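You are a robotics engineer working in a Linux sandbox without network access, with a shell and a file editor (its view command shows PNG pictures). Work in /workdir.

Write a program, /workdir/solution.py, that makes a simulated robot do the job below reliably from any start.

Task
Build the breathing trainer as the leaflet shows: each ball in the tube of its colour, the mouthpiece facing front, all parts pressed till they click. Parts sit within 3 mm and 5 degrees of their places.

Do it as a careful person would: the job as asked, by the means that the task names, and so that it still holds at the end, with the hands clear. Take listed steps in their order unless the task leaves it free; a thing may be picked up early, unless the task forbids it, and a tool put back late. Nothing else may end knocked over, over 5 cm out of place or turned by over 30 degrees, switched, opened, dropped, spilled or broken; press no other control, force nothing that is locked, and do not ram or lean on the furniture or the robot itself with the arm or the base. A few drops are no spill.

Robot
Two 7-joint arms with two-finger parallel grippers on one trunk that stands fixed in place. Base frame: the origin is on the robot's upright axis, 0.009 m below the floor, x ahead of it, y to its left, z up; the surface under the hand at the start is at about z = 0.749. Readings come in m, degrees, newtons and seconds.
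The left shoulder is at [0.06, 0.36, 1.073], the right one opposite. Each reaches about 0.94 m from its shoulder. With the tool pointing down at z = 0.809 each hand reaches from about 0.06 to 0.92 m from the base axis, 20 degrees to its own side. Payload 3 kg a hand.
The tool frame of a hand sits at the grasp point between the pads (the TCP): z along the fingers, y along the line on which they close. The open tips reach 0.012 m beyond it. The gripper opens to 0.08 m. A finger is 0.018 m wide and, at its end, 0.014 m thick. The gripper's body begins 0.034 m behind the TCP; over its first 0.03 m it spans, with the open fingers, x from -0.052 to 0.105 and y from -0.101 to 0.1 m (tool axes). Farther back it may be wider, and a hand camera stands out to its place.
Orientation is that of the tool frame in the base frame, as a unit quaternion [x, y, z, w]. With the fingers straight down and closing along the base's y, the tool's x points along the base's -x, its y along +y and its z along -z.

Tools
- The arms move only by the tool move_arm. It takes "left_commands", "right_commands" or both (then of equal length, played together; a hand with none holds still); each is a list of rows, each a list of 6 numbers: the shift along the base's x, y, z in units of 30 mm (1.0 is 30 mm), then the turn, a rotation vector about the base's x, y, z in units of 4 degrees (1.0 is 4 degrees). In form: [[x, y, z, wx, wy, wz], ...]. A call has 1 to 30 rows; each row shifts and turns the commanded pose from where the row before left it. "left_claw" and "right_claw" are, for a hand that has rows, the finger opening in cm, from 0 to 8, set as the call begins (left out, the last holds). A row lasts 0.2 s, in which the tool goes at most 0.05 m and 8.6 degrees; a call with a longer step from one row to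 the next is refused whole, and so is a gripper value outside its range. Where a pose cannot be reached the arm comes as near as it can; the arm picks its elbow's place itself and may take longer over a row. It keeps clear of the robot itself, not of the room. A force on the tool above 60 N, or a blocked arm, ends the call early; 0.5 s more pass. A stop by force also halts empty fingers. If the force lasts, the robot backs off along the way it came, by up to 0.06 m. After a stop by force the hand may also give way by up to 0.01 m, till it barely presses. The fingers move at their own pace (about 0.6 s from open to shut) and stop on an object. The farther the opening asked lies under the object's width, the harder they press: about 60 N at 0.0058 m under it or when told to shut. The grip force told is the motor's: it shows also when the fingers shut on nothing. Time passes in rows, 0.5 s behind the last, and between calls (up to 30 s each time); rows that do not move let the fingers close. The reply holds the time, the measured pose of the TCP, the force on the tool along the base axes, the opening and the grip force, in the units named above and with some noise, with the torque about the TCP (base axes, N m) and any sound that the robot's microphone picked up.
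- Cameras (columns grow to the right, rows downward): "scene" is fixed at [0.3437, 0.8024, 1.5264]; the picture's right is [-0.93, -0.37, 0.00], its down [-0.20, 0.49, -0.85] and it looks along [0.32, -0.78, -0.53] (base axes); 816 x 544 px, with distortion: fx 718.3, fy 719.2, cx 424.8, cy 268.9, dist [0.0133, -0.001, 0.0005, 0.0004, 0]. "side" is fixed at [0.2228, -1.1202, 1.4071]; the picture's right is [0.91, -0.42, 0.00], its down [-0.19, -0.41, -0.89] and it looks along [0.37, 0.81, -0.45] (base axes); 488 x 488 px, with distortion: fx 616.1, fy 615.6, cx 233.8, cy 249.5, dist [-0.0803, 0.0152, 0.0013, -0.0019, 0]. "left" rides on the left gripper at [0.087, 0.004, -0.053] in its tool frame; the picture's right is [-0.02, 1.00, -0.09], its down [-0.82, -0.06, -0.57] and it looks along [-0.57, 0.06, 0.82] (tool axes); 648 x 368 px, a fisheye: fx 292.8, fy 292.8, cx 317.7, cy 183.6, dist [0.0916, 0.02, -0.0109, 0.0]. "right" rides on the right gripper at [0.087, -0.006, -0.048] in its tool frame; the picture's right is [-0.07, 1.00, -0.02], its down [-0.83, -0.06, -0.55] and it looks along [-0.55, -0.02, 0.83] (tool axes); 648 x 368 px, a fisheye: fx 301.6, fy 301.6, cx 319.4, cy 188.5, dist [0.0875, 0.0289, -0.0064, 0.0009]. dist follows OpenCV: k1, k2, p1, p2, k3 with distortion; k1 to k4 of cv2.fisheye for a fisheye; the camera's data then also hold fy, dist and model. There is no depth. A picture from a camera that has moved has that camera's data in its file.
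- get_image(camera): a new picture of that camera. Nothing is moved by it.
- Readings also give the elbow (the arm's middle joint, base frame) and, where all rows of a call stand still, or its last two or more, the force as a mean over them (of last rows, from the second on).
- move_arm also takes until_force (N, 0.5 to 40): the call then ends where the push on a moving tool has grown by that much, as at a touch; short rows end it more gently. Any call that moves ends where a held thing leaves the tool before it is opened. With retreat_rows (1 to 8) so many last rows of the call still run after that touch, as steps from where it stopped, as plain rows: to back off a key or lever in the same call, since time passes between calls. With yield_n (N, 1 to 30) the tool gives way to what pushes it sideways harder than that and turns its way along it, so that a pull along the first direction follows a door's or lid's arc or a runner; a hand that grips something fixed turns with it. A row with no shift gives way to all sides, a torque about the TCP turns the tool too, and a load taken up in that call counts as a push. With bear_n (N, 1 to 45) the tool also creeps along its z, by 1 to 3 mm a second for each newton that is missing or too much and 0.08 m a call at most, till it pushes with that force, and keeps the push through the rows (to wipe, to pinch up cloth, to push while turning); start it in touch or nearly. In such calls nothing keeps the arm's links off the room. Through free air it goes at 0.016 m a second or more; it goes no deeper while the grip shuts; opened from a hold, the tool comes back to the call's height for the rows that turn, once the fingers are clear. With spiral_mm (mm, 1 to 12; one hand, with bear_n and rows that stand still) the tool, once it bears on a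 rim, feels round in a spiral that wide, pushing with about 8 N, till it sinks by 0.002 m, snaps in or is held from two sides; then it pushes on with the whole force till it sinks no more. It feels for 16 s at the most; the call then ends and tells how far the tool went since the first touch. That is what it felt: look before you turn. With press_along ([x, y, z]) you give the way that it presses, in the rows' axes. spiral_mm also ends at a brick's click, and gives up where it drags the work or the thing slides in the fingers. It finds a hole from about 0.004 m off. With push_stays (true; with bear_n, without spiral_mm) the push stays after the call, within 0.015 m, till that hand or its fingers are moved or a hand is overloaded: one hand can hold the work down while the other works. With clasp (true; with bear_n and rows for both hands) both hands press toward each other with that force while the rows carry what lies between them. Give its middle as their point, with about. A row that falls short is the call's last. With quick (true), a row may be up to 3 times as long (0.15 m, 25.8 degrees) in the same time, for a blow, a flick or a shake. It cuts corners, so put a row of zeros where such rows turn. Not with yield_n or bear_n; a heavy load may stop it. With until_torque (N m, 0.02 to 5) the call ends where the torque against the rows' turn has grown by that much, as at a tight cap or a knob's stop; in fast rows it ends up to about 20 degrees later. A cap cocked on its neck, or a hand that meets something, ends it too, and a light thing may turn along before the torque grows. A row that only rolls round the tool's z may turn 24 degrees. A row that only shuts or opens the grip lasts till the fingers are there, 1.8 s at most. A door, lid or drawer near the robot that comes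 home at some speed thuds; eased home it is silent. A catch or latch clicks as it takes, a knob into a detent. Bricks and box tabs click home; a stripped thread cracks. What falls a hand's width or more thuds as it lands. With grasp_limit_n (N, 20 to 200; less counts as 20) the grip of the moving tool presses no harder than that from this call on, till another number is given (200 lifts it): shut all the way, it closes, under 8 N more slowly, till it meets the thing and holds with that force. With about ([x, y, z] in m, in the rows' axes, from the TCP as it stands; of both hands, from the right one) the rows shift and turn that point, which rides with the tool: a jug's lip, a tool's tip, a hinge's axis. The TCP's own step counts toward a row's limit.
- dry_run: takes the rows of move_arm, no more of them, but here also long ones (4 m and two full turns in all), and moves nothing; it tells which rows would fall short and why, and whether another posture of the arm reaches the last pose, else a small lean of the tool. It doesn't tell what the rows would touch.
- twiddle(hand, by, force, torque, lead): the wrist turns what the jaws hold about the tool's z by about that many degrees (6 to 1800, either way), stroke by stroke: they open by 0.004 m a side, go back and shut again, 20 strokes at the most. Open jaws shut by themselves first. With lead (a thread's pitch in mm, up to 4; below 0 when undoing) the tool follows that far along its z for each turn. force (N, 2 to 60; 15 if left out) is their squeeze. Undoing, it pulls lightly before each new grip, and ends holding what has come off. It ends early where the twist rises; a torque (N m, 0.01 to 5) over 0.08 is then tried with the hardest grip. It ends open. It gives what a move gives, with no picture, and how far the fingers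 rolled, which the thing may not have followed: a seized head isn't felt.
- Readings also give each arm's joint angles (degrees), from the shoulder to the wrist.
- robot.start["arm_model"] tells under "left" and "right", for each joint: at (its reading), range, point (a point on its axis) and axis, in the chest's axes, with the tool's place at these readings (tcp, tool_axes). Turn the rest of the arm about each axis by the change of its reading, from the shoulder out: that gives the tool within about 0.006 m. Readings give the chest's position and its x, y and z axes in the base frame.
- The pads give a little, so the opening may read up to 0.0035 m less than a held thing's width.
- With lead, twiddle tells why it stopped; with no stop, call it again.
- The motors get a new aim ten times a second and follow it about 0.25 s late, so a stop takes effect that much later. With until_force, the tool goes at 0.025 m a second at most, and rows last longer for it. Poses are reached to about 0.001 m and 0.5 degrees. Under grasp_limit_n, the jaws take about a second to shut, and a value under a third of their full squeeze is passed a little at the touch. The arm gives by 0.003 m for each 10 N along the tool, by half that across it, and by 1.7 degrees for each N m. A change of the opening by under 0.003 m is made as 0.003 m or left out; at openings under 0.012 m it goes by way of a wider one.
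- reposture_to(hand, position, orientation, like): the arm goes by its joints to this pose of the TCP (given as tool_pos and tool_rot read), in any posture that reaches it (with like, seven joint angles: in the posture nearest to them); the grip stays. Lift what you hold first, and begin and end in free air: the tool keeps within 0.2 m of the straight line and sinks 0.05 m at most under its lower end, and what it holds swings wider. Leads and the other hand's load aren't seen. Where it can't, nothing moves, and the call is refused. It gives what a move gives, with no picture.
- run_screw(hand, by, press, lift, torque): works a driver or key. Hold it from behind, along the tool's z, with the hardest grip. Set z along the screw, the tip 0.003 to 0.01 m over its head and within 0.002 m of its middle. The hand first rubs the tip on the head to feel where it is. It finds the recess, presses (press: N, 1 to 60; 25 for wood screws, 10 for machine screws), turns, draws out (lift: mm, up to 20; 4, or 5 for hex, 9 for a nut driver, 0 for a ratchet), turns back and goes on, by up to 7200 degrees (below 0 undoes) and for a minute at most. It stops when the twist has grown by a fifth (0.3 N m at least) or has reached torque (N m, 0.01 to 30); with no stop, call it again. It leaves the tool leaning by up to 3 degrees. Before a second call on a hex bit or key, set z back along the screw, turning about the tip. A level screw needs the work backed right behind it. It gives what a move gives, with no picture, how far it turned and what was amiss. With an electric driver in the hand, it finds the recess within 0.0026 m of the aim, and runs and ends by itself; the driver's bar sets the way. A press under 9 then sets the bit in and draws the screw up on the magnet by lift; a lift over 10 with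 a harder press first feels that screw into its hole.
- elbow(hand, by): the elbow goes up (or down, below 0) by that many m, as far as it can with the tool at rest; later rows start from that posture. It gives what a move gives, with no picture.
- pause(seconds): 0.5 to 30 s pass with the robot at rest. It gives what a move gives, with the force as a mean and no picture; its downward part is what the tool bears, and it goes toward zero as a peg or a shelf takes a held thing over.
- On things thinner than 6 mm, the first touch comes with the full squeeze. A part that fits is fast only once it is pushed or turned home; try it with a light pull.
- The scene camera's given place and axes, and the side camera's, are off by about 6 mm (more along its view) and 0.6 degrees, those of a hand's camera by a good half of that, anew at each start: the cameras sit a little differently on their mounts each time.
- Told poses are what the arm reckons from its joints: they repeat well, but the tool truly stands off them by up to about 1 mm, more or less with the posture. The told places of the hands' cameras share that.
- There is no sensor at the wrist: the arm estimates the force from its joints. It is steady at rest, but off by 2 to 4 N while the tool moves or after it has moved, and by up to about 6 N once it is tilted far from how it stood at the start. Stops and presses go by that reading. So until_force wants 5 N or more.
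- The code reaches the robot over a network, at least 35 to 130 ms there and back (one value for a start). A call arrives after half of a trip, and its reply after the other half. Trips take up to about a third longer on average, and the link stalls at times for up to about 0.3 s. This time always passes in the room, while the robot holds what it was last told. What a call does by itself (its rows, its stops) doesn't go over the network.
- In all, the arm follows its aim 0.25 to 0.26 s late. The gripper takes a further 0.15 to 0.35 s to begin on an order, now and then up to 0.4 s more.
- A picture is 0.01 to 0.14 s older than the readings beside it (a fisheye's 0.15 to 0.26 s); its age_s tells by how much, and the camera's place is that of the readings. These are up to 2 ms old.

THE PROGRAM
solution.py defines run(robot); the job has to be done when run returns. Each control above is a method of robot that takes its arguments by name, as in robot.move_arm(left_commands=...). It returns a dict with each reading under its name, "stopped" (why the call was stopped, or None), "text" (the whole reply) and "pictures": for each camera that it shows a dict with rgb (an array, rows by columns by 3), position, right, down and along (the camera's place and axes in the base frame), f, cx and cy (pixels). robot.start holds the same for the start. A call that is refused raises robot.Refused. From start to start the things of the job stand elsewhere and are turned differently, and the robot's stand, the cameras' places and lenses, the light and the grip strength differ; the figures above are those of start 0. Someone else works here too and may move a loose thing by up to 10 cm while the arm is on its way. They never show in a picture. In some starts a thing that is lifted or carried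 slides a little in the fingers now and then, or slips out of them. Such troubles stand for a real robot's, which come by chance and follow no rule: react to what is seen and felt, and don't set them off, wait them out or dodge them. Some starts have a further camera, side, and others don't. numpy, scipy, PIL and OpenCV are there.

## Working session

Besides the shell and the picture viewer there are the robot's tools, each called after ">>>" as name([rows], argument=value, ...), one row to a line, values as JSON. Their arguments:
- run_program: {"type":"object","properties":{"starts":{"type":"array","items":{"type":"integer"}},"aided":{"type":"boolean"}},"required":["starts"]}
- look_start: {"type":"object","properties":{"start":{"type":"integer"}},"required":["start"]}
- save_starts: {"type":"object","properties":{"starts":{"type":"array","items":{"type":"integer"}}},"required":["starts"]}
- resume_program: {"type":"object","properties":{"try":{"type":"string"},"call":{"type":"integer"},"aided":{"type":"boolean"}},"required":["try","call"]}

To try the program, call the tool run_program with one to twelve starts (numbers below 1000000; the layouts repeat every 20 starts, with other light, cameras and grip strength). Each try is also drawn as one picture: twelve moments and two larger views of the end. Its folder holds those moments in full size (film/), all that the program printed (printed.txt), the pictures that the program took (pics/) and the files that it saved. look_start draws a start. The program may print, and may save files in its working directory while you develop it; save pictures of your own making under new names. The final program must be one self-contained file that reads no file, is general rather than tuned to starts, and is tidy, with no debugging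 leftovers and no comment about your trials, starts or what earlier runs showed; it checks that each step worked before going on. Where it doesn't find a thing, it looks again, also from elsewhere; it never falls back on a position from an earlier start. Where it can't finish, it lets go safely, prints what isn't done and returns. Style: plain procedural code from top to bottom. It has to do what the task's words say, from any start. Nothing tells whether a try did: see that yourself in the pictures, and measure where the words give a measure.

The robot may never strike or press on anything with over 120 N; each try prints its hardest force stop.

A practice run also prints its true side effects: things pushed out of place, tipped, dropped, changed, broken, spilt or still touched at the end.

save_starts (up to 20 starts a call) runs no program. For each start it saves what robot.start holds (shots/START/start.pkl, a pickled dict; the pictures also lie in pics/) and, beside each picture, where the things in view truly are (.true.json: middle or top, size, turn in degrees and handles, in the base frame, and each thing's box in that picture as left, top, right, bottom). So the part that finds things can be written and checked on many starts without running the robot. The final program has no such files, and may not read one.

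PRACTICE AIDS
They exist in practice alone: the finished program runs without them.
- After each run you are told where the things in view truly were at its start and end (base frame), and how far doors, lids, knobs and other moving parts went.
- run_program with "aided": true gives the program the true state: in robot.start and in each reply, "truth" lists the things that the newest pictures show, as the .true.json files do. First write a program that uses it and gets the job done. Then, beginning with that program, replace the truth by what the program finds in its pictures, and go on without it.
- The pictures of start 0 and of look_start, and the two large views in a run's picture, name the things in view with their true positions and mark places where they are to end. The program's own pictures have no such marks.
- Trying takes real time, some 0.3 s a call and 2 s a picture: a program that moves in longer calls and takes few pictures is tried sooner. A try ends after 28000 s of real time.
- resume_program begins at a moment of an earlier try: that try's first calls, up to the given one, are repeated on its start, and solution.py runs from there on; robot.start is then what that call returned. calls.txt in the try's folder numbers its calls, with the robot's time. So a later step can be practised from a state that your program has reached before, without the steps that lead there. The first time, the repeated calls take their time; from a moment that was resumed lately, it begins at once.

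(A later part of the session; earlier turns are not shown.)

>>> run_program(starts=[10,11,12,13,14,15], aided=true)

```text
start 10: the program ran to its end; ended at 1296 s after 892 calls; force stops 0; side effects: none; picture: runs/016_start10/film.png
truly, at the start (base frame, m): trainer base middle [0.775, -0.081, 0.797], turned 162.0 degrees; red ball middle [0.78, -0.304, 0.759], turned -60.0 degrees; yellow ball middle [0.771, -0.236, 0.762], turned 36.0 degrees; green ball middle [0.787, -0.351, 0.759], turned 175.0 degrees; red banded tube middle [0.679, 0.058, 0.792], turned -77.0 degrees; yellow banded tube middle [0.867, 0.09, 0.755], turned 35.0 degrees; green banded tube middle [0.771, 0.128, 0.792], turned -83.0 degrees; trainer top middle [0.639, -0.091, 0.749], turned -94.0 degrees; breath filter middle [0.598, -0.26, 0.764], turned 100.0 degrees; mouthpiece middle [0.658, -0.325, 0.753], turned -118.0 degrees; white dust cap middle [0.647, 0.259, 0.749], turned -112.0 degrees; blue dust cap middle [0.748, 0.252, 0.749], turned -77.0 degrees; blue eye cup middle [0.664, 0.346, 0.762], turned -72.0 degrees; grooved post middle [0.865, 0.323, 0.834], turned -102.0 degrees; ball holder middle [0.78, -0.304, 0.746], turned -82.0 degrees; white eye cup middle [0.784, 0.393, 0.762], turned -46.0 degrees
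truly, at the end (base frame, m): trainer base middle [0.642, -0.059, 0.797], turned -90.0 degrees; red ball middle [0.655, -0.016, 0.761], turned 147.0 degrees; yellow ball middle [0.656, -0.059, 0.761], turned -64.0 degrees; green ball middle [0.654, -0.102, 0.761], turned -96.0 degrees; red banded tube middle [0.656, -0.017, 0.802], turned -107.0 degrees; yellow banded tube middle [0.656, -0.06, 0.802], turned 57.0 degrees; green banded tube middle [0.655, -0.102, 0.802], turned 5.0 degrees; trainer top middle [0.666, -0.06, 0.856], turned -91.0 degrees; breath filter middle [0.606, -0.059, 0.788], turned 170.0 degrees; mouthpiece middle [0.597, -0.059, 0.824], turned -90.0 degrees; burn gel box middle [0.582, -0.579, 0.755], turned -137.0 degrees; cold pack box middle [0.696, -0.585, 0.76], turned -95.0 degrees; brown carton left bottom flap middle [0.608, -0.702, 0.749], turned to 0.0 degrees (shut 90.0, open 0.0); top sign middle [0.71, 0.53, 0.763], turned -57.0 degrees; brown carton front bottom flap middle [0.582, -0.726, 0.742], turned to 0.0 degrees (shut 90.0, open 0.0); brown carton left wall middle [0.672, -0.758, 0.749], turned to 2.0 degrees (shut 90.0, open 0.0)
truly, parts that move: brown carton left bottom flap turns from 90 (shut) to 0 (open) degrees: 0 at the start, 0 to 0 on the way, 0 at the end; brown carton front bottom flap turns from 90 (shut) to 0 (open) degrees: 0 at the start, 0 to 0 on the way, 0 at the end; brown carton left wall turns from 90 (shut) to 0 (open) degrees: 2 at the start, 2 to 2 on the way, 2 at the end
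The breathing trainer is built.

start 11: the program ran to its end; ended at 1647 s after 1079 calls; force stops 0; side effects: none; picture: runs/016_start11/film.png
truly, at the start (base frame, m): trainer base middle [0.763, -0.127, 0.798], turned -42.0 degrees; red ball middle [0.755, -0.393, 0.76], turned -126.0 degrees; yellow ball middle [0.618, -0.296, 0.751], turned 95.0 degrees; green ball middle [0.757, -0.348, 0.76], turned -116.0 degrees; red banded tube middle [0.852, 0.195, 0.793], turned -90.0 degrees; yellow banded tube middle [0.817, 0.081, 0.755], turned -19.0 degrees; green banded tube middle [0.634, 0.046, 0.755], turned 111.0 degrees; trainer top middle [0.606, -0.147, 0.749], turned 138.0 degrees; breath filter middle [0.586, -0.294, 0.764], turned 147.0 degrees; mouthpiece middle [0.655, -0.25, 0.766], turned -146.0 degrees; ball holder middle [0.757, -0.348, 0.746], turned -92.0 degrees; grooved post middle [0.824, 0.317, 0.83], turned -55.0 degrees; grooved post middle [0.783, 0.375, 0.83], turned -55.0 degrees; burn gel box middle [0.614, -0.553, 0.757], turned -79.0 degrees; blue dust cap middle [0.716, 0.289, 0.748], turned -63.0 degrees; white dust cap middle [0.563, 0.276, 0.748], turned -89.0 degrees
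truly, at the end (base frame, m): trainer base middle [0.645, 0.031, 0.798], turned -90.0 degrees; red ball middle [0.659, 0.074, 0.761], turned -32.0 degrees; yellow ball middle [0.659, 0.032, 0.761], turned 126.0 degrees; green ball middle [0.659, -0.011, 0.761], turned -96.0 degrees; red banded tube middle [0.659, 0.074, 0.803], turned -120.0 degrees; yellow banded tube middle [0.659, 0.031, 0.803], turned -75.0 degrees; green banded tube middle [0.659, -0.012, 0.803], turned 5.0 degrees; trainer top middle [0.669, 0.031, 0.856], turned -90.0 degrees; breath filter middle [0.609, 0.031, 0.788], turned -175.0 degrees; mouthpiece middle [0.601, 0.031, 0.824], turned -89.0 degrees; top sign middle [0.614, 0.588, 0.763], turned -85.0 degrees; burn gel box middle [0.614, -0.553, 0.757], turned -79.0 degrees; eye pad box middle [0.621, 0.723, 0.771], turned -95.0 degrees; brown carton left bottom flap middle [0.62, -0.754, 0.749], turned to 0.0 degrees (shut 90.0, open 0.0); eye pad box middle [0.594, 0.803, 0.771], turned -79.0 degrees; blue eye cup middle [0.624, 0.409, 0.759], turned -69.0 degrees
truly, parts that move: brown carton left bottom flap turns from 90 (shut) to 0 (open) degrees: 0 at the start, 0 to 0 on the way, 0 at the end; brown carton front bottom flap turns from 90 (shut) to 0 (open) degrees: 0 at the start, 0 to 0 on the way, 0 at the end; brown carton left wall turns from 90 (shut) to 0 (open) degrees: 2 at the start, 2 to 2 on the way, 2 at the end
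Setback: the green tube is no longer where it was.
Setback: the right hand was stopped on its way.
The breathing trainer is built.

start 12: the program ran to its end; ended at 2152 s after 1484 calls; force stops 0; side effects: none; picture: runs/016_start12/film.png
truly, at the start (base frame, m): trainer base middle [0.854, 0.12, 0.795], turned 8.0 degrees; red ball middle [0.783, -0.326, 0.764], turned 22.0 degrees; yellow ball middle [0.818, -0.226, 0.761], turned -102.0 degrees; green ball middle [0.808, -0.272, 0.761], turned -102.0 degrees; red banded tube middle [0.721, 0.149, 0.755], turned 71.0 degrees; yellow banded tube middle [0.821, -0.106, 0.79], turned -65.0 degrees; green banded tube middle [0.695, -0.144, 0.755], turned -155.0 degrees; trainer top middle [0.603, 0.132, 0.75], turned 50.0 degrees; breath filter middle [0.692, -0.238, 0.764], turned 38.0 degrees; mouthpiece middle [0.631, -0.339, 0.765], turned -71.0 degrees; white dust cap middle [0.583, 0.25, 0.749], turned -80.0 degrees; blue eye cup middle [0.571, 0.344, 0.761], turned -78.0 degrees; blue dust cap middle [0.681, 0.273, 0.749], turned -128.0 degrees; grooved post middle [0.759, 0.35, 0.829], turned -111.0 degrees; white eye cup middle [0.651, 0.383, 0.761], turned -56.0 degrees; ball holder middle [0.808, -0.272, 0.748], turned -102.0 degrees
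truly, at the end (base frame, m): trainer base middle [0.596, -0.045, 0.795], turned -62.0 degrees; red ball middle [0.59, -0.004, 0.761], turned -37.0 degrees; yellow ball middle [0.608, -0.038, 0.761], turned -143.0 degrees; green ball middle [0.627, -0.074, 0.761], turned 16.0 degrees; red banded tube middle [0.589, -0.004, 0.8], turned 98.0 degrees; yellow banded tube middle [0.608, -0.039, 0.8], turned -97.0 degrees; green banded tube middle [0.626, -0.074, 0.8], turned -42.0 degrees; trainer top middle [0.616, -0.035, 0.849], turned -62.0 degrees; breath filter middle [0.567, -0.061, 0.786], turned -25.0 degrees; mouthpiece middle [0.557, -0.064, 0.825], turned -62.0 degrees; top sign middle [0.593, 0.549, 0.766], turned -60.0 degrees; burn gel box middle [0.588, -0.577, 0.759], turned -69.0 degrees; eye pad box middle [0.637, 0.708, 0.772], turned -97.0 degrees; eye pad box middle [0.613, 0.788, 0.772], turned -81.0 degrees; cold pack box middle [0.753, -0.545, 0.759], turned -133.0 degrees; brown carton left bottom flap middle [0.698, -0.739, 0.75], turned to 0.0 degrees (shut 90.0, open 0.0)
truly, parts that move: brown carton left bottom flap turns from 90 (shut) to 0 (open) degrees: 0 at the start, 0 to 0 on the way, 0 at the end; brown carton front bottom flap turns from 90 (shut) to 0 (open) degrees: 0 at the start, 0 to 0 on the way, 0 at the end
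Setback: a part left the fingers.
Setback: the base is not to be seen.
Setback: the base is not to be seen.
Setback: the base is not to be seen.
Setback: the base is not to be seen.
Setback: the base is not to be seen.
Not done: mouthpiece.

start 13: the program ran to its end; ended at 592 s after 425 calls; force stops 0; side effects: bt tube red is still touched; picture: runs/016_start13/film.png
truly, at the start (base frame, m): trainer base middle [0.726, 0.086, 0.801], turned -72.0 degrees; red ball middle [0.782, -0.09, 0.761], turned 19.0 degrees; yellow ball middle [0.81, -0.177, 0.761], turned -93.0 degrees; green ball middle [0.796, -0.133, 0.761], turned -44.0 degrees; red banded tube middle [0.812, 0.371, 0.757], turned 94.0 degrees; yellow banded tube middle [0.732, 0.326, 0.796], turned -66.0 degrees; green banded tube middle [0.833, 0.197, 0.757], turned 164.0 degrees; trainer top middle [0.639, -0.039, 0.751], turned 117.0 degrees; breath filter middle [0.712, -0.222, 0.766], turned -53.0 degrees; mouthpiece middle [0.883, -0.029, 0.768], turned -88.0 degrees; white dust cap middle [0.531, 0.503, 0.749], turned -49.0 degrees; blue dust cap middle [0.633, 0.434, 0.749], turned -136.0 degrees; blue eye cup middle [0.589, 0.564, 0.761], turned -33.0 degrees; ball holder middle [0.796, -0.133, 0.748], turned -72.0 degrees; burn gel box middle [0.727, -0.339, 0.758], turned -109.0 degrees
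truly, at the end (base frame, m): trainer base middle [0.726, 0.086, 0.801], turned -72.0 degrees; red ball middle [0.782, -0.09, 0.761], turned 19.0 degrees; yellow ball middle [0.81, -0.177, 0.761], turned -93.0 degrees; green ball middle [0.796, -0.133, 0.761], turned -44.0 degrees; red banded tube middle [0.812, 0.372, 0.781], turned 170.0 degrees; yellow banded tube middle [0.739, 0.09, 0.806], turned -178.0 degrees; green banded tube middle [0.833, 0.197, 0.757], turned 164.0 degrees; trainer top middle [0.717, 0.241, 0.751], turned 171.0 degrees; breath filter middle [0.712, -0.222, 0.766], turned -53.0 degrees; mouthpiece middle [0.883, -0.029, 0.768], turned -88.0 degrees; small mirror middle [0.822, 0.529, 0.791], turned -137.0 degrees; blue dust cap middle [0.633, 0.434, 0.749], turned -136.0 degrees; picture plate middle [0.789, 0.564, 0.783], turned -137.0 degrees; slotted block middle [0.788, 0.566, 0.755], turned -137.0 degrees; leaflet middle [1.032, 0.217, 0.874], turned -86.0 degrees; grooved post middle [0.73, 0.575, 0.833], turned -137.0 degrees
truly, parts that move: brown carton back bottom flap turns from 90 (shut) to 0 (open) degrees: 0 at the start, 0 to 0 on the way, 0 at the end; brown carton right bottom flap turns from 90 (shut) to 0 (open) degrees: -0 at the start, -0 to -0 on the way, -0 at the end; brown carton back wall turns from 90 (shut) to 0 (open) degrees: 178 at the start, 178 to 178 on the way, 178 at the end; brown carton front bottom flap turns from 90 (shut) to 0 (open) degrees: 0 at the start, 0 to 0 on the way, 0 at the end; brown carton left bottom flap turns from 90 (shut) to 0 (open) degrees: 0 at the start, 0 to 0 on the way, 0 at the end
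Setback: it found no way there; nothing moved.
Setback: it found no way there; nothing moved.
Setback: it found no way there; nothing moved.
Setback: it found no way there; nothing moved.
Setback: it found no way there; nothing moved.
Setback: it found no way there; nothing moved.
Setback: the left hand was stopped on its way.
Setback: the right hand falls short of a pose.
ABORTED

start 14: the program ran to its end; ended at 1547 s after 1036 calls; force stops 0; side effects: none; picture: runs/016_start14/film.png
truly, at the start (base frame, m): trainer base middle [0.773, -0.114, 0.796], turned 78.0 degrees; red ball middle [0.673, -0.499, 0.745], turned 111.0 degrees; yellow ball middle [0.772, -0.28, 0.754], turned 125.0 degrees; green ball middle [0.751, -0.321, 0.754], turned -133.0 degrees; red banded tube middle [0.826, 0.172, 0.791], turned -93.0 degrees; yellow banded tube middle [0.789, 0.042, 0.75], turned -145.0 degrees; green banded tube middle [0.765, 0.145, 0.791], turned -102.0 degrees; trainer top middle [0.62, 0.029, 0.744], turned 142.0 degrees; breath filter middle [0.623, -0.127, 0.76], turned -85.0 degrees; mouthpiece middle [0.593, -0.284, 0.748], turned 151.0 degrees; blue dust cap middle [0.695, 0.285, 0.742], turned -123.0 degrees; grooved post middle [0.836, 0.342, 0.826], turned -150.0 degrees; white dust cap middle [0.62, 0.352, 0.742], turned -85.0 degrees; ball holder middle [0.751, -0.321, 0.74], turned -117.0 degrees; burn gel box middle [0.562, -0.532, 0.751], turned -101.0 degrees; blue eye cup middle [0.665, 0.438, 0.754], turned -56.0 degrees
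truly, at the end (base frame, m): trainer base middle [0.643, 0.138, 0.796], turned -91.0 degrees; red ball middle [0.659, 0.184, 0.756], turned -167.0 degrees; yellow ball middle [0.658, 0.138, 0.756], turned 155.0 degrees; green ball middle [0.658, 0.092, 0.756], turned 176.0 degrees; red banded tube middle [0.658, 0.184, 0.801], turned -24.0 degrees; yellow banded tube middle [0.658, 0.138, 0.801], turned -11.0 degrees; green banded tube middle [0.657, 0.092, 0.801], turned 127.0 degrees; trainer top middle [0.668, 0.138, 0.859], turned -91.0 degrees; breath filter middle [0.604, 0.139, 0.786], turned -6.0 degrees; mouthpiece middle [0.595, 0.138, 0.825], turned -92.0 degrees; burn gel box middle [0.562, -0.532, 0.751], turned -101.0 degrees; cold pack box middle [0.703, -0.578, 0.76], turned -87.0 degrees; top sign middle [0.724, 0.551, 0.759], turned -68.0 degrees; brown carton left bottom flap middle [0.609, -0.762, 0.742], turned to 0.0 degrees (shut 90.0, open 0.0); blue eye cup middle [0.665, 0.438, 0.754], turned -56.0 degrees; eye pad box middle [0.72, 0.741, 0.767], turned -101.0 degrees
truly, parts that move: brown carton left bottom flap turns from 90 (shut) to 0 (open) degrees: 0 at the start, 0 to 0 on the way, 0 at the end; brown carton front bottom flap turns from 90 (shut) to 0 (open) degrees: 0 at the start, 0 to 0 on the way, 0 at the end; brown carton left wall turns from 90 (shut) to 0 (open) degrees: 2 at the start, 2 to 2 on the way, 2 at the end
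Setback: it found no way there; nothing moved.
Setback: the right hand was stopped on its way.
Setback: the top is no longer where it was.
The breathing trainer is built.

start 15: the program ran to its end; ended at 2840 s after 1804 calls; force stops 0; side effects: bt mouthpiece is still touched; picture: runs/016_start15/film.png
truly, at the start (base frame, m): trainer base middle [0.831, -0.033, 0.795], turned 99.0 degrees; red ball middle [0.78, -0.195, 0.757], turned 110.0 degrees; yellow ball middle [0.747, -0.144, 0.76], turned 46.0 degrees; green ball middle [0.801, -0.236, 0.757], turned 137.0 degrees; red banded tube middle [0.811, 0.15, 0.751], turned 74.0 degrees; yellow banded tube middle [0.602, 0.1, 0.751], turned 80.0 degrees; green banded tube middle [0.737, 0.124, 0.79], turned -118.0 degrees; trainer top middle [0.7, 0.231, 0.745], turned 99.0 degrees; breath filter middle [0.651, -0.149, 0.761], turned -166.0 degrees; mouthpiece middle [0.648, -0.291, 0.763], turned -50.0 degrees; grooved post middle [0.741, 0.415, 0.829], turned -51.0 degrees; grooved post middle [0.788, 0.358, 0.829], turned -51.0 degrees; white dust cap middle [0.567, 0.308, 0.744], turned -69.0 degrees; blue dust cap middle [0.61, 0.391, 0.744], turned -87.0 degrees; blue eye cup middle [0.577, 0.467, 0.755], turned -65.0 degrees; burn gel box middle [0.642, -0.47, 0.751], turned -112.0 degrees
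truly, at the end (base frame, m): trainer base middle [0.687, 0.003, 0.795], turned -102.0 degrees; red ball middle [0.71, 0.045, 0.757], turned 25.0 degrees; yellow ball middle [0.7, 0.0, 0.757], turned -158.0 degrees; green ball middle [0.692, -0.044, 0.757], turned 84.0 degrees; red banded tube middle [0.71, 0.044, 0.801], turned -92.0 degrees; yellow banded tube middle [0.701, 0.0, 0.801], turned -12.0 degrees; green banded tube middle [0.692, -0.043, 0.801], turned -90.0 degrees; trainer top middle [0.711, -0.002, 0.856], turned -102.0 degrees; breath filter middle [0.65, 0.011, 0.786], turned 91.0 degrees; mouthpiece middle [0.639, 0.014, 0.827], turned -102.0 degrees; white dust cap middle [0.567, 0.308, 0.744], turned -69.0 degrees; ball holder middle [0.78, -0.196, 0.742], turned -63.0 degrees; blue dust cap middle [0.61, 0.391, 0.744], turned -87.0 degrees; grooved post middle [0.788, 0.358, 0.829], turned -51.0 degrees; grooved post middle [0.741, 0.415, 0.829], turned -51.0 degrees; blue eye cup middle [0.577, 0.467, 0.755], turned -65.0 degrees
truly, parts that move: brown carton left bottom flap turns from 90 (shut) to 0 (open) degrees: 0 at the start, 0 to 0 on the way, 0 at the end; brown carton front bottom flap turns from 90 (shut) to 0 (open) degrees: 0 at the start, 0 to 0 on the way, 0 at the end; brown carton left wall turns from 90 (shut) to 0 (open) degrees: 2 at the start, 2 to 2 on the way, 2 at the end
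Setback: the right hand falls short of a pose.
Setback: the filter is no longer where it was.
Setback: the left hand falls short of a pose.
Setback: the base is no longer where it was.
Setback: the base is no longer where it was.
Setback: the base is no longer where it was.
Setback: the base is no longer where it was.
Setback: a part left the fingers.
ABORTED
```

```bash
cd /workdir; python3 dev/sm.py 16; for s in 10 11 12 13 14 15; do echo "== $s"; grep -E '!!|dry|stopped|ALARM|FINAL|cpu|NONE' runs/016_start$s/trace.txt | cut -c1-330; done
```

```text
10  |216 top 1 1 |250 bas 1 0 |317 ytu 2 0 1 0 *33 |416 rtu 0 1 *41 |475 gtu 1 1 *40 |538 yba 1 1 |586 rba 1 2 |632 gba 1 1 |678 top 1 1 *30 |743 fil 1 1 1 *41 |821 mou 1 3 4(0/2) *15
11  X |254 gtu 1 1 |288 bas 1 1 |336 ytu 2(90/94) 2 X 1 1 1 1 *16 |529 rtu 0 1 *17 |588 gtu 1 1 1 *18 |678 yba 1 1 |724 rba 0 2 |770 gba 0 2 |816 top 1 1 1 *30 |910 fil 1 1 *33 |977 mou 1 1 1(0/2) *14
12  |219 bas 1 1 |266 ytu 1 0 *18 |326 rtu 0 2 *15 |383 gtu 1 1 *26 |439 yba 1 1 |484 rba 1 1 |530 gba 1 1 |581 top 1 1 *21 |642 fil 0 1 *40 |702 mou 1 1 1(0/2) S X
13  |220 top 1 1 1 X 1 X 1 X 1 X 1 X 1 X X 126 |353 ytu 1 1 *30 |417 rtu 2 X
14  |215 top 1 1 |254 bas 1 1 |297 ytu 2 2 1 20 1 1 *33 |418 rtu 1 1 *45 |477 gtu 1 1 *42 |540 yba 1 1 |587 rba 0 1 |636 gba 1 2 |683 top 0 6 X X X 1 1 *18 |866 fil 0 1 1 *30 |961 mou 1 2 2 2(0/2) *21
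15  |216 bas 1 2 |265 ytu 1 X 1 1 1 1 *22 |421 rtu 1 1 1 *20 |866 gtu 0 0 *22 |924 yba 1 0 |970 rba 1 1 |1015 gba 1 1 |1064 top 0 0 *17 X |1181 fil 0 1 *16 |1237 mou 1 X 1 1(3/1) 2 1 X 1(0/3) 1 1 1 X 1 1 1 1 X 1 1 1 X 1 2 2 2 2 1 S X
top 10 [0.6  0.68 0.8 ] err [0.8 1.1] wrong []
base 28 [0.41 0.44 0.74] err [0.8 1.2] wrong [(0.17, 17, '12:1082'), (0.14, 47, '12:944'), (0.14, 47, '12:1364'), (0.06, 52, '12:1224'), (0.06, 48, '12:806')]
tube 24 [0.37 0.46 0.64] err [0.9 1.3] wrong [(0.32, 499, '15:574'), (0.28, 528, '15:853'), (0.28, 516, '15:614'), (0.28, 501, '15:723')]
ball 15 [0.71 0.79 0.88] err [0.8 1.3] wrong []
filter 6 [0.56 0.58 0.62] err [0.7 1. ] wrong []
mouthpiece 10 [0.56 0.57 0.62] err [0.9 1.4] wrong []
== 10
 135   stopped row 13 (left hand): the force on the tool changed by as much as was a (624.2 139.9 753.2)
 222    stopped row 13 (right hand): the force on the tool changed by as much as was  (577.0 -423.2 756.7)
 256   stopped row 13 (right hand): the force on the tool changed by as much as was  (683.2 -59.7 834.2)
 317   measure_hold -> yellow tube 0.39 w26.8 f68 err(-0.4 0.8 1.6) tilt 90/90 v1 slid 0.64 ALARM 
 424   stopped row 11 (left hand): the force on the tool changed by as much as was a (654.9 -15.2 843.5)
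 687   stopped row 8 (right hand): the force on the tool changed by as much as was a (664.6 -58.3 865.1)
 748    measure_hold -> filter 0.54 w19.9 f68 err(-0.5 -0.4 -0.2) tilt 0/0 v1 slid 0.63 ALARM 
 765   stopped row 7 (right hand): the force on the tool changed by as much as was a (606.0 -57.1 825.1)
 852   stopped row 7 (left hand): the force on the tool changed by as much as was as (592.8 -58.4 846.2)
 892 FINAL yellowt(0.1 1.0 0.1) tilt 0/0 redtube(0.1 0.7 0.1) tilt 0/0 greentu(1.1 0.3 0.1) tilt 0/0 yellowb(0.1 0.0 -0.6) redball(1.1 -0.3 -0.6) greenba(2.1 0.3 -0.6) top(0.0 1.0 -0.8) tilt 0/0 yaw -90/-91 filter(0.7 -0.0 -0.3) tilt 0/0 mouthpi(0.8 -0.0 -0.9) tilt 0/3 yaw -90/-90
 892 cpu 118
== 11
 135   stopped row 13 (left hand): the force on the tool changed by as much as was a (575.3 164.1 752.8)
 209    !! EXC in pick Setback('the green tube is no longer where it was') ['pick']
 261    stopped row 13 (right hand): the force on the tool changed by as much as was  (639.0 -422.6 755.3)
 294   stopped row 13 (right hand): the force on the tool changed by as much as was  (683.8 30.0 834.7)
 360    stopped row 6 (right hand): the held thing left the tool; the commanded pose  (641.2 144.3 861.0)
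 360    !! EXC in line_up Setback('the right hand was stopped on its way') ['line_up', 'travel']
 422   measure_hold -> yellow tube 0.47 w28.1 f31 err(-0.3 -0.8 0.0) tilt 70/70 v1 slid 0.55 ALARM 
 461   !! reposture_to 
 472   stopped row 7 (right hand): the force on the tool changed by as much as was a (654.2 28.8 837.8)
 620   stopped row 7 (left hand): the force on the tool changed by as much as was as (656.7 -13.8 855.7)
 825   stopped row 6 (right hand): the force on the tool changed by as much as was a (667.9 30.0 868.6)
 856   stopped row 7 (right hand): the force on the tool changed by as much as was a (666.4 30.3 862.1)
 918   stopped row 6 (left hand): the force on the tool changed by as much as was as (607.6 30.6 824.9)
 953   !! reposture_to 
 998   stopped row 6 (right hand): the force on the tool changed by as much as was a (594.4 30.2 845.8)
1041   stopped row 7 (right hand): the force on the tool changed by as much as was a (594.2 30.9 844.2)
1077  !! reposture_to 
1079 FINAL yellowt(0.2 0.0 -0.5) tilt 0/0 redtube(0.2 0.0 -0.5) tilt 0/0 greentu(0.2 -0.0 -0.5) tilt 0/0 yellowb(0.2 -1.0 -0.5) redball(0.2 0.0 -0.5) greenba(0.2 -1.0 -0.5) top(0.2 0.0 0.0) tilt 0/0 yaw -90/-90 filter(0.4 -0.0 0.0) tilt 0/0 mouthpi(-0.5 -0.0 -0.3) tilt 0/1 yaw -90/-89
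1079 cpu 129
== 12
 131   stopped row 13 (right hand): the force on the tool changed by as much as was  (600.4 -16.1 754.2)
 225   stopped row 12 (left hand): the force on the tool changed by as much as was a (650.6 -29.9 828.5)
 711   stopped row 8 (right hand): the force on the tool changed by as much as was a (565.0 -29.8 838.5)
 740   stopped row 6 (right hand): the force on the tool changed by as much as was a (564.7 -30.1 839.2)
 749   stopped row 3 (right hand): it sank and bears again, or is held from two side (562.4 -30.7 831.4)
 749   !! move_arm spiral
 774    !! EXC in measure_hold Setback('a part left the fingers') ['measure_hold']
1130 !! reposture_to 
1294 !! reposture_to 
1411 !! reposture_to 
1484 FINAL yellowt(-0.4 0.2 0.0) tilt 0/0 redtube(-0.1 0.4 0.0) tilt 0/0 greentu(0.4 -0.1 0.0) tilt 0/0 yellowb(-0.4 -0.8 0.0) redball(-1.1 0.4 0.0) greenba(-0.6 -0.1 0.0) top(-0.2 0.5 0.7) tilt 0/0 yaw -62/-62 filter(-0.2 0.5 0.6) tilt 0/0
1484 cpu 128
== 13
 135   stopped row 15 (left hand): the force on the tool changed by as much as was a (587.6 188.8 753.9)
 220    measure_hold -> top 0.43 w58.9 f53 err(-0.2 -0.6 -0.3) tilt 1/1 yaw 118/117 v1 slid 0.89 ALARM 
 238    measure_hold -> top 0.76 w58.9 f53 err(-0.7 0.1 0.5) tilt 0/1 yaw -90/-91 v1 slid 0.89 ALARM 
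 239    dry right hand would fall short: row 24, 25, 26, 27, 28, 29, 30 (row 24: the arm would meet the other arm; short by 0.016 m and 2.0 degrees; another posture of the arm reaches the last pose) [-16.8   1.5  -8.9 116.5   0.5  62.2  -0.7]
 241    !! EXC in put_down Refused('it found no way there; nothing moved') ['put_down', 'check_hold', 'look', 'travel', 'reposture']
 248   measure_hold -> top 0.72 w58.9 f52 err(-0.5 0.2 0.5) tilt 0/1 yaw -120/-121 v1 slid 0.84 ALARM 
 249   dry right hand would fall short: row 25, 26, 27, 28, 29, 30 (row 25: the arm would meet the other arm; short by 0.06 m and 4.0 degrees; another posture of the arm reaches the last pose) [-16.8   1.   -9.  115.7   0.4  63.6  -0.7]
 251   !! EXC in put_down Refused('it found no way there; nothing moved') ['put_down', 'check_hold', 'look', 'travel', 'reposture']
 255   measure_hold -> top 0.76 w58.9 f53 err(-0.4 0.3 0.9) tilt 0/1 yaw -120/-121 v1 slid 0.87 ALARM 
 256   dry right hand would fall short: row 24, 25, 26, 27, 28, 29, 30 (row 24: the arm would meet the other arm; short by 0.031 m and 3.0 degrees; another posture of the arm reaches the last pose) [-16.8   1.   -9.  115.7   0.4  63.6  -0.7]
 258   !! EXC in put_down Refused('it found no way there; nothing moved') ['put_down', 'check_hold', 'look', 'travel', 'reposture']
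 265   measure_hold -> top 0.73 w58.9 f53 err(-0.4 -0.5 0.4) tilt 0/1 yaw -120/-121 v1 slid 0.85 ALARM 
 266   dry right hand would fall short: row 25, 26, 27, 28, 29, 30 (row 25: the arm would meet the other arm; short by 0.06 m and 4.0 degrees; another posture of the arm reaches the last pose) [-16.8   1.   -9.  115.7   0.4  63.6  -0.7]
 268   !! EXC in put_down Refused('it found no way there; nothing moved') ['put_down', 'check_hold', 'look', 'travel', 'reposture']
 275   measure_hold -> top 0.72 w58.9 f53 err(-1.4 0.1 -0.1) tilt 0/1 yaw -120/-121 v1 slid 0.85 ALARM 
 276   dry right hand would fall short: row 25, 26, 27, 28, 29, 30 (row 25: the arm would meet the other arm; short by 0.065 m and 4.0 degrees; another posture of the arm reaches the last pose) [-16.8   1.   -9.  115.7   0.4  63.6  -0.7]
 278   !! EXC in put_down Refused('it found no way there; nothing moved') ['put_down', 'check_hold', 'look', 'travel', 'reposture']
 282   measure_hold -> top 0.70 w58.9 f53 err(-0.9 -0.2 0.1) tilt 0/1 yaw -120/-121 v1 slid 0.86 ALARM 
 283   dry right hand would fall short: row 24, 25, 26, 27, 28, 29, 30 (row 24: the arm would meet the other arm; short by 0.027 m and 2.0 degrees; another posture of the arm reaches the last pose) [-16.8   1.   -9.  115.7   0.4  63.6  -0.7]
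 285   !! EXC in put_down Refused('it found no way there; nothing moved') ['put_down', 'check_hold', 'look', 'travel', 'reposture']
 303   stopped row 18 (left hand): the held thing left the tool; the commanded pose  (725.0 237.8 879.3)
 303   !! EXC in pick Setback('the left hand was stopped on its way') ['pick', 'travel']
 311   stopped row 13 (left hand): the force on the tool changed by as much as was a (600.5 285.2 754.0)
 361   stopped row 8 (left hand): the force on the tool changed by as much as was as (738.9 89.6 858.0)
 417   measure_hold -> red tube 0.53 w28.8 f53 err(-0.9 -1.2 0.3) tilt 90/90 v1 slid 0.64 ALARM 
 418   dry right hand would fall short: row 29 (row 29: the arm would meet the other arm; short by 0.003 m and 0.0 degrees; another posture of the arm reaches the last pose) [-1.680e+01  1.100e+00 -8.900e+00  1.171e+02  1.000e-01  6.180e+01
 420   !! reposture_to 
 424   !! EXC in pick Setback('the right hand falls short of a pose') ['pick', 'check_hold', 'look', 'travel', 'steer']
   1 FINAL yellowt(0.9 0.5 0.3) tilt 0/0
   1 cpu 68
== 14
 136   stopped row 12 (left hand): the force on the tool changed by as much as was a (659.3 139.3 746.7)
 222    stopped row 12 (right hand): the force on the tool changed by as much as was  (612.8 -401.3 750.4)
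 260   stopped row 13 (left hand): the force on the tool changed by as much as was a (686.6 136.3 835.8)
 297   measure_hold -> yellow tube 0.53 w29.8 f60 err(-0.2 0.8 1.4) tilt 90/90 v1 slid 0.68 ALARM 
 338    measure_hold -> yellow tube 0.31 w28.9 f61 err(-1.4 -0.4 19.9) tilt 0/1 v1 slid 0.52 ALARM 
 393   !! reposture_to 
 427   stopped row 11 (left hand): the force on the tool changed by as much as was a (656.1 182.0 844.7)
 486   stopped row 11 (left hand): the force on the tool changed by as much as was a (657.4 90.7 845.8)
 689    measure_hold -> top 0.18 w61.4 f59 err(-0.6 0.1 5.9) tilt 1/1 yaw -90/-90 v1 slid 0.91 ALARM 
 690    dry left hand would fall short: row 24, 25, 26, 27, 28, 29 (row 24: the arm would meet the other arm; short by 0.006 m and 1.0 degrees; no clear posture reaches the last pose from here; it does with the t [-39.4   1.6  14.  117.5  -0.6  60.8  -0.5]
 692    !! EXC in line_up Refused('it found no way there; nothing moved') ['line_up', 'check_hold', 'look', 'travel', 'reposture']
 696   stopped row 22 (right hand): the held thing left the tool; the commanded pose (749.9 -100.7 769.4)
 696   !! EXC in put_down Setback('the right hand was stopped on its way') ['put_down', 'travel']
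 744   !! EXC in pick Setback('the top is no longer where it was') ['pick']
 874   stopped row 8 (right hand): the force on the tool changed by as much as was a (602.6 137.2 826.1)
 902   stopped row 8 (right hand): the force on the tool changed by as much as was a (603.1 138.0 825.8)
 989    measure_hold -> mouthpiece 0.51 w28.7 f61 err(0.1 1.0 1.8) tilt 0/1 yaw -91/-92 v1 slid 0.67 ALARM 
1007   stopped row 11 (left hand): the force on the tool changed by as much as was a (589.0 138.5 840.8)
1036 FINAL yellowt(0.2 -0.3 -0.0) tilt 0/0 redtube(1.0 -0.2 -0.0) tilt 0/0 greentu(0.4 -0.3 -0.0) tilt 0/0 yellowb(0.2 -0.3 -0.0) redball(0.0 -0.2 -0.0) greenba(-0.6 -0.3 -0.0) top(0.9 -0.5 -0.7) tilt 0/0 yaw -91/-91 filter(0.9 -0.3 -0.6) tilt 0/0 mouthpi(0.3 0.8 -1.3) tilt 0/2 yaw -91/-92
1036 cpu 125
== 15
 131   stopped row 14 (right hand): the force on the tool changed by as much as was  (612.6 -40.8 748.4)
 222   stopped row 12 (right hand): the force on the tool changed by as much as was  (712.7 -11.0 833.7)
 265   measure_hold -> yellow tube 0.76 w28.6 f46 err(-0.1 -1.1 -0.1) tilt 90/90 v1 slid 0.87 ALARM 
 266   dry right hand would fall short: row 28, 29 (row 28: the arm would meet the other arm; short by 0.018 m and 2.0 degrees; no clear posture reaches the last pose from here; it does with the tool turned by [ [ -5.6   1.5 -20.1 117.5   0.4  61.   -0.7]
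 268   !! reposture_to 
 272   !! EXC in pick Setback('the right hand falls short of a pose') ['pick', 'check_hold', 'look', 'travel', 'steer']
 286   stopped row 13 (left hand): the force on the tool changed by as much as was a (596.3 551.6 751.4)
 293  !! reposture_to 
 367   stopped row 10 (right hand): the force on the tool changed by as much as was  (684.4 -3.9 842.8)
 396   !! reposture_to 
 639  !! reposture_to 
 748  !! reposture_to 
1110   !! reposture_to 
1117   !! EXC in pick Setback('the filter is no longer where it was') ['pick']
1190   stopped row 10 (right hand): the force on the tool changed by as much as was  (635.6 9.7 812.6)
1237   measure_hold -> mouthpiece 0.27 w28.1 f45 err(0.1 -1.1 1.0) tilt 1/1 yaw -49/-49 v1 slid 0.37 ALARM 
1244   dry left hand would fall short: row 11, 12 (row 11: the arm would meet the other arm; short by 0.008 m and 3.0 degrees; no clear posture reaches the last pose from here; it does with the tool turned by [- [ 16.9  41.1  24.4 109.8 -32.6  -9.9   4. ]
1246   !! reposture_to 
1250   !! EXC in pick Setback('the left hand falls short of a pose') ['pick', 'check_hold', 'look', 'travel', 'steer']
1261   measure_hold -> mouthpiece 0.26 w28.1 f45 err(-1.1 -0.7 0.0) tilt 1/1 yaw -106/-105 v1 slid 0.38 ALARM 
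1268   dry left hand would fall short: row 6, 7, 8, 9, 10, 11, 12, 13, 14, 15, 16, 17, 18, 19, 20, 21, 22, 23, 24, 25, 26, 27, 28, 29 (row 6: the arm would meet the other arm; short by 0.01 m and 1.0 degrees; an [ -3.9  35.4  53.1 125.5  36.5 -14.6 -66.6]
1270   !! reposture_to 
1279   !! reposture_to 
1284   stopped row 13 (right hand): the force on the tool changed by as much as was  (654.0 -289.5 771.7)
1292  !! reposture_to 
1361     !! EXC in check_base Setback('the base is no longer where it was') ['check_base']
1369   stopped row 12 (right hand): the force on the tool changed by as much as was  (667.2 -289.3 773.6)
1414   measure_hold -> mouthpiece 0.36 w28.4 f45 err(-0.4 -0.8 0.5) tilt 1/0 yaw -108/-109 v1 slid 0.51 ALARM 
1458     !! EXC in check_base Setback('the base is no longer where it was') ['check_base']
1466   measure_hold -> mouthpiece 0.36 w28.1 f45 err(-0.1 -1.2 0.4) tilt 0/1 yaw -106/-107 v1 slid 0.49 ALARM 
1482   stopped row 13 (right hand): the force on the tool changed by as much as was  (677.8 -289.6 772.0)
1558     !! EXC in check_base Setback('the base is no longer where it was') ['check_base']
1566   stopped row 13 (right hand): the force on the tool changed by as much as was  (689.8 -290.2 771.8)
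1640     !! EXC in check_base Setback('the base is no longer where it was') ['check_base']
1649   stopped row 13 (right hand): the force on the tool changed by as much as was  (690.2 -290.3 772.7)
1671   !! reposture_to 
1696   measure_hold -> mouthpiece 0.31 w28.4 f45 err(-0.9 -1.8 0.7) tilt 0/0 yaw -106/-105 v1 slid 0.49 ALARM 
1717    measure_hold -> mouthpiece 0.33 w28.4 f45 err(-0.2 -1.6 1.0) tilt 0/0 yaw -106/-106 v1 slid 0.42 ALARM 
1734   stopped row 7 (right hand): the force on the tool changed by as much as was a (621.1 17.4 845.0)
1767   stopped row 8 (right hand): the force on the tool changed by as much as was a (622.1 17.9 843.0)
1777   !! move_arm spiral
1803    !! EXC in measure_hold Setback('a part left the fingers') ['measure_hold']
   1 FINAL yellowt(0.4 -0.1 -0.3) tilt 0/0 redtube(0.6 -0.5 -0.3) tilt 0/0 greentu(0.1 -0.6 -0.3) tilt 0/0 yellowb(1.4 -0.1 0.2) redball(0.6 -1.5 0.2) greenba(0.1 0.4 0.2) top(0.5 -0.2 0.1) tilt 0/0 yaw -102/-102 filter(0.9 -0.3 -0.3) tilt 0/0
   1 cpu 220
```

View /workdir/runs/016_start10/film.png

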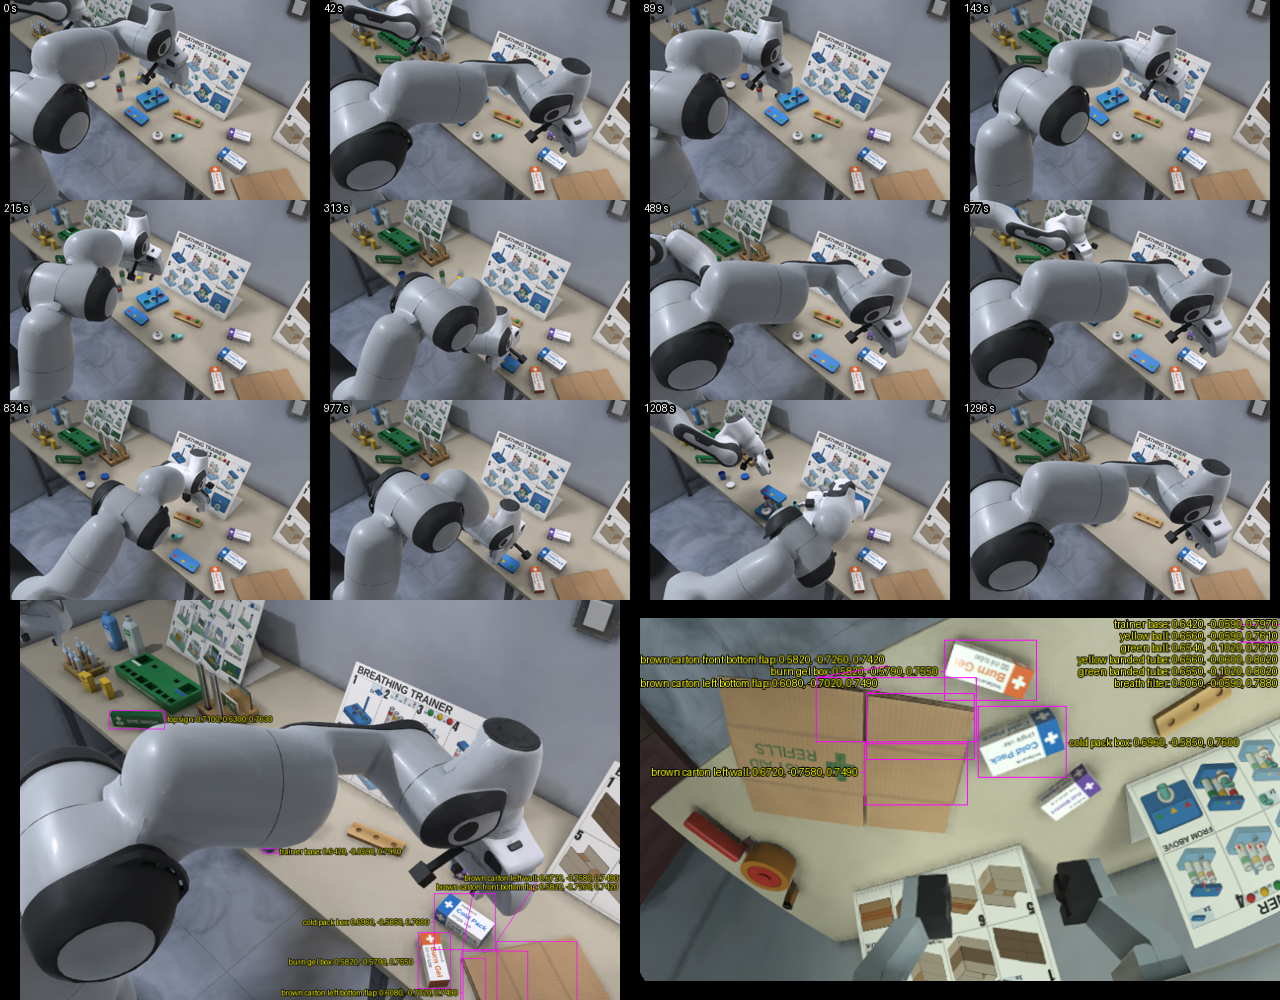

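```bash
cd /workdir && awk '$1>=685 && $1<=810' runs/016_start12/trace.txt | cut -c1-200; echo; awk '$1>=1660' runs/016_start15/trace.txt | cut -c1-200; echo; awk '$1>=805' runs/016_start10/trace.txt | cut -c1-200; head -c 1500 runs/016_start12/calls.txt
```

```text
 689  inspect -> mouthpiece 0.69 at (638.0 -336.7 742.5) tilt 0 err(-0.8 -0.4 1.3) tilt 0/0 yaw -71/-71 
 689  plan_route -> mouthpiece 0.4 right handover=False at(-0.0 -13.6 32.2) (625.1 -341.1 774.8) lean 10 yaw 19 
 702   measure_hold -> mouthpiece 0.54 w25.8 f30 err(-0.7 0.1 0.9) tilt 0/0 yaw -71/-72 v1 slid 0.56  
 708    measure_hold -> mouthpiece 0.61 w25.5 f30 err(-0.2 0.3 0.4) tilt 0/1 yaw -89/-90 v1 slid 0.62  
 708    check_base -> 0.70 n434 err(-0.1 -0.0 0.1) tilt 0/0 yaw -90/-90 
 710   line_up -> right(564.9 -30.3 827.9) lean 10 yaw 0 
 711   stopped row 8 (right hand): the force on the tool changed by as much as was a (565.0 -29.8 838.5)
 718   press -> limit 12 above lowest 2.0 f 4 
 734    measure_hold -> mouthpiece 0.66 w25.5 f30 err(-0.0 0.5 0.4) tilt 0/2 yaw -90/-90 v3 slid 0.67  
 737    check_base -> 0.60 n1091 err(0.4 0.3 -0.3) tilt 0/0 yaw -89/-89 
 739   line_up -> right(565.3 -31.3 827.5) lean 10 yaw 1 
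 740   stopped row 6 (right hand): the force on the tool changed by as much as was a (564.7 -30.1 839.2)
 748   press -> limit 12 above lowest 2.7 f 3 
 749   stopped row 3 (right hand): it sank and bears again, or is held from two side (562.4 -30.7 831.4)
 749   !! move_arm spiral
 761   press -> limit 50.0 above lowest -14.2 f 1 
 774    !! EXC in measure_hold Setback('a part left the fingers') ['measure_hold']
 774 free_hands 
 806 inspect -> base 0.06 at (643.3 -35.0 741.8) tilt 0 err(47.4 10.0 -0.1) tilt 0/0 yaw 28/-62 

1667 inspect -> base 0.58 at (670.8 2.2 736.2) tilt 0 err(0.7 0.1 0.4) tilt 0/0 yaw -106/-106 
1667 fit_part mouthpiece
1671   !! reposture_to 
1683  inspect -> mouthpiece 0.62 at (705.4 -294.5 736.8) tilt 0 err(-0.6 0.1 0.2) tilt 0/0 yaw -106/-106 
1683  plan_route -> mouthpiece 0.2 right handover=False at(-0.0 -15.2 35.9) (690.6 -290.3 772.6) lean 10 yaw 164 
1696   measure_hold -> mouthpiece 0.31 w28.4 f45 err(-0.9 -1.8 0.7) tilt 0/0 yaw -106/-105 v1 slid 0.49 ALARM 
1707   measure_hold -> mouthpiece 0.28 w28.4 f46 err(-0.9 -1.8 0.7) tilt 0/0 yaw -106/-105 v3 slid 0.29  
1717    measure_hold -> mouthpiece 0.33 w28.4 f45 err(-0.2 -1.6 1.0) tilt 0/0 yaw -106/-106 v1 slid 0.42 ALARM 
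1727    measure_hold -> mouthpiece 0.40 w28.1 f45 err(0.0 -1.6 -0.1) tilt 0/0 yaw -106/-106 v3 slid 0.42  
1731    check_base -> 0.56 n674 err(0.7 -0.0 0.0) tilt 0/0 yaw -106/-106 age4 
1733   line_up -> right(621.1 17.1 831.5) lean 10 yaw 164 
1734   stopped row 7 (right hand): the force on the tool changed by as much as was a (621.1 17.4 845.0)
1743   press -> limit 12 above lowest 2.1 f 6 
1760    measure_hold -> mouthpiece 0.49 w28.1 f45 err(-0.1 -0.5 -0.5) tilt 0/1 yaw -106/-105 v3 slid 0.52  
1764    check_base -> 0.59 n668 err(0.9 -0.4 -0.1) tilt 0/0 yaw -106/-106 age4 
1766   line_up -> right(622.2 17.7 831.2) lean 10 yaw 163 
1767   stopped row 8 (right hand): the force on the tool changed by as much as was a (622.1 17.9 843.0)
1776   press -> limit 12 above lowest 1.6 f 3 
1777   !! move_arm spiral
1790   press -> limit 50.0 above lowest -10.8 f 10 
1803    !! EXC in measure_hold Setback('a part left the fingers') ['measure_hold']
1803 free_hands 

 808  inspect -> mouthpiece 0.71 at (637.3 -316.4 768.4) tilt 142 err(-0.2 -0.6 0.8) tilt 142/142 yaw -118/-118 
 808  plan_route -> mouthpiece 4.5 right handover=True at(-0.0 0.0 7.9) (641.9 -318.1 762.2) lean 14 yaw -28 [5s]
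 821   measure_hold -> mouthpiece 0.61 w28.3 f67 err(0.1 0.3 0.9) tilt 142/142 yaw -118/-118 v1 slid 0.66  
 821  hand_over right
 833   measure_hold -> mouthpiece 0.64 w28.3 f68 err(-1.4 1.6 2.5) tilt 50/50 yaw 29/29 v2 slid 0.64  
 849    measure_hold -> mouthpiece 0.64 w26.8 f68 err(1.4 0.1 3.6) tilt 0/2 yaw -91/-90 v1 slid 0.58  
 849    check_base -> 0.91 n150 err(-0.3 -0.0 0.7) tilt 0/0 yaw -91/-91 
 851   line_up -> left(592.3 -57.2 832.3) lean 20 yaw 179 
 852   stopped row 7 (left hand): the force on the tool changed by as much as was as (592.8 -58.4 846.2)
 861   press -> limit 12 above lowest 0.2 f 3 
 865    heard snap [15, 2]
 870   press -> limit 50.0 above lowest 6.4 f 4 
 874  insert -> True 
 885  is_seated -> mouthpiece True 0.62 err(1.1 0.2 -0.8) tilt 0/3 yaw -91/-90 
 885 free_hands 
 892 FINAL yellowt(0.1 1.0 0.1) tilt 0/0 redtube(0.1 0.7 0.1) tilt 0/0 greentu(1.1 0.3 0.1) tilt 0/0 yellowb(0.1 0.0 -0.6) redball(1.1 -0.3 -0.6) greenba(2.1 0.3 -0.6) top(0.0 1.0 -0.8) tilt 0/0 yaw -
 892 cpu 118
1 2.2 s dry_run
2 7.5 s move_arm
3 8.4 s move_arm
4 8.5 s dry_run
5 12.9 s move_arm
6 13.6 s move_arm
7 15.0 s pause
8 15.1 s get_image
9 15.2 s dry_run
10 16.8 s move_arm
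11 17.5 s move_arm
12 18.9 s pause
13 19.0 s get_image
14 19.1 s dry_run
15 20.9 s move_arm
16 21.7 s move_arm
17 23.0 s pause
18 23.1 s get_image
19 23.2 s dry_run
20 28.4 s move_arm
21 29.2 s move_arm
22 30.5 s pause
23 30.6 s get_image
24 30.7 s dry_run
25 32.3 s move_arm
26 33.1 s move_arm
27 34.5 s pause
28 34.5 s get_image
29 34.6 s dry_run
30 36.4 s move_arm
31 37.2 s move_arm
32 38.5 s pause
33 38.6 s get_image
34 38.7 s dry_run
35 42.1 s move_arm
36 42.9 s move_arm
37 44.2 s pause
38 44.3 s get_image
39 44.4 s dry_run
40 46.4 s move_arm
41 47.2 s move_arm
42 48.6 s pause
43 48.6 s get_image
44 48.7 s dry_run
45 50.3 s move_arm
46 51.1 s move_arm
47 52.5 s pause
48 52.5 s get_image
49 52.7 s dry_run
50 55.9 s move_arm
51 56.6 s move_arm
52 58.0 s pause
53 58.1 s get_image
54 58.2 s dry_run
55 60.1 s move_arm
56 60.9 s move_arm
57 62.3 s pause
58 62.4 s get_image
59 62.5 s dry_run
60 64.3 s move_arm
61 65.1 s move_arm
62 66.5 s pause
63 66.5 s get_image
64 66.6 s dry_run
65 70.6 s move_arm
66 71.4 s move_arm
67 71.5 s dry_run
68 74.5 s move_arm
69 75.3 s move_arm
70 76.6 s pause
71 76.7 s get_image
72 76.8 s dry_run
73 78.4 s move_arm
74 79.2 s move_arm
75 80.5 s pause
76 80.6 s get_image
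77 80.7 s dry_run
78 82.5 s move_arm
79 83.3 s move_arm
80 84.7 s pause
81 84.7 s get_image
82 84.8 s dry_run
83 
```

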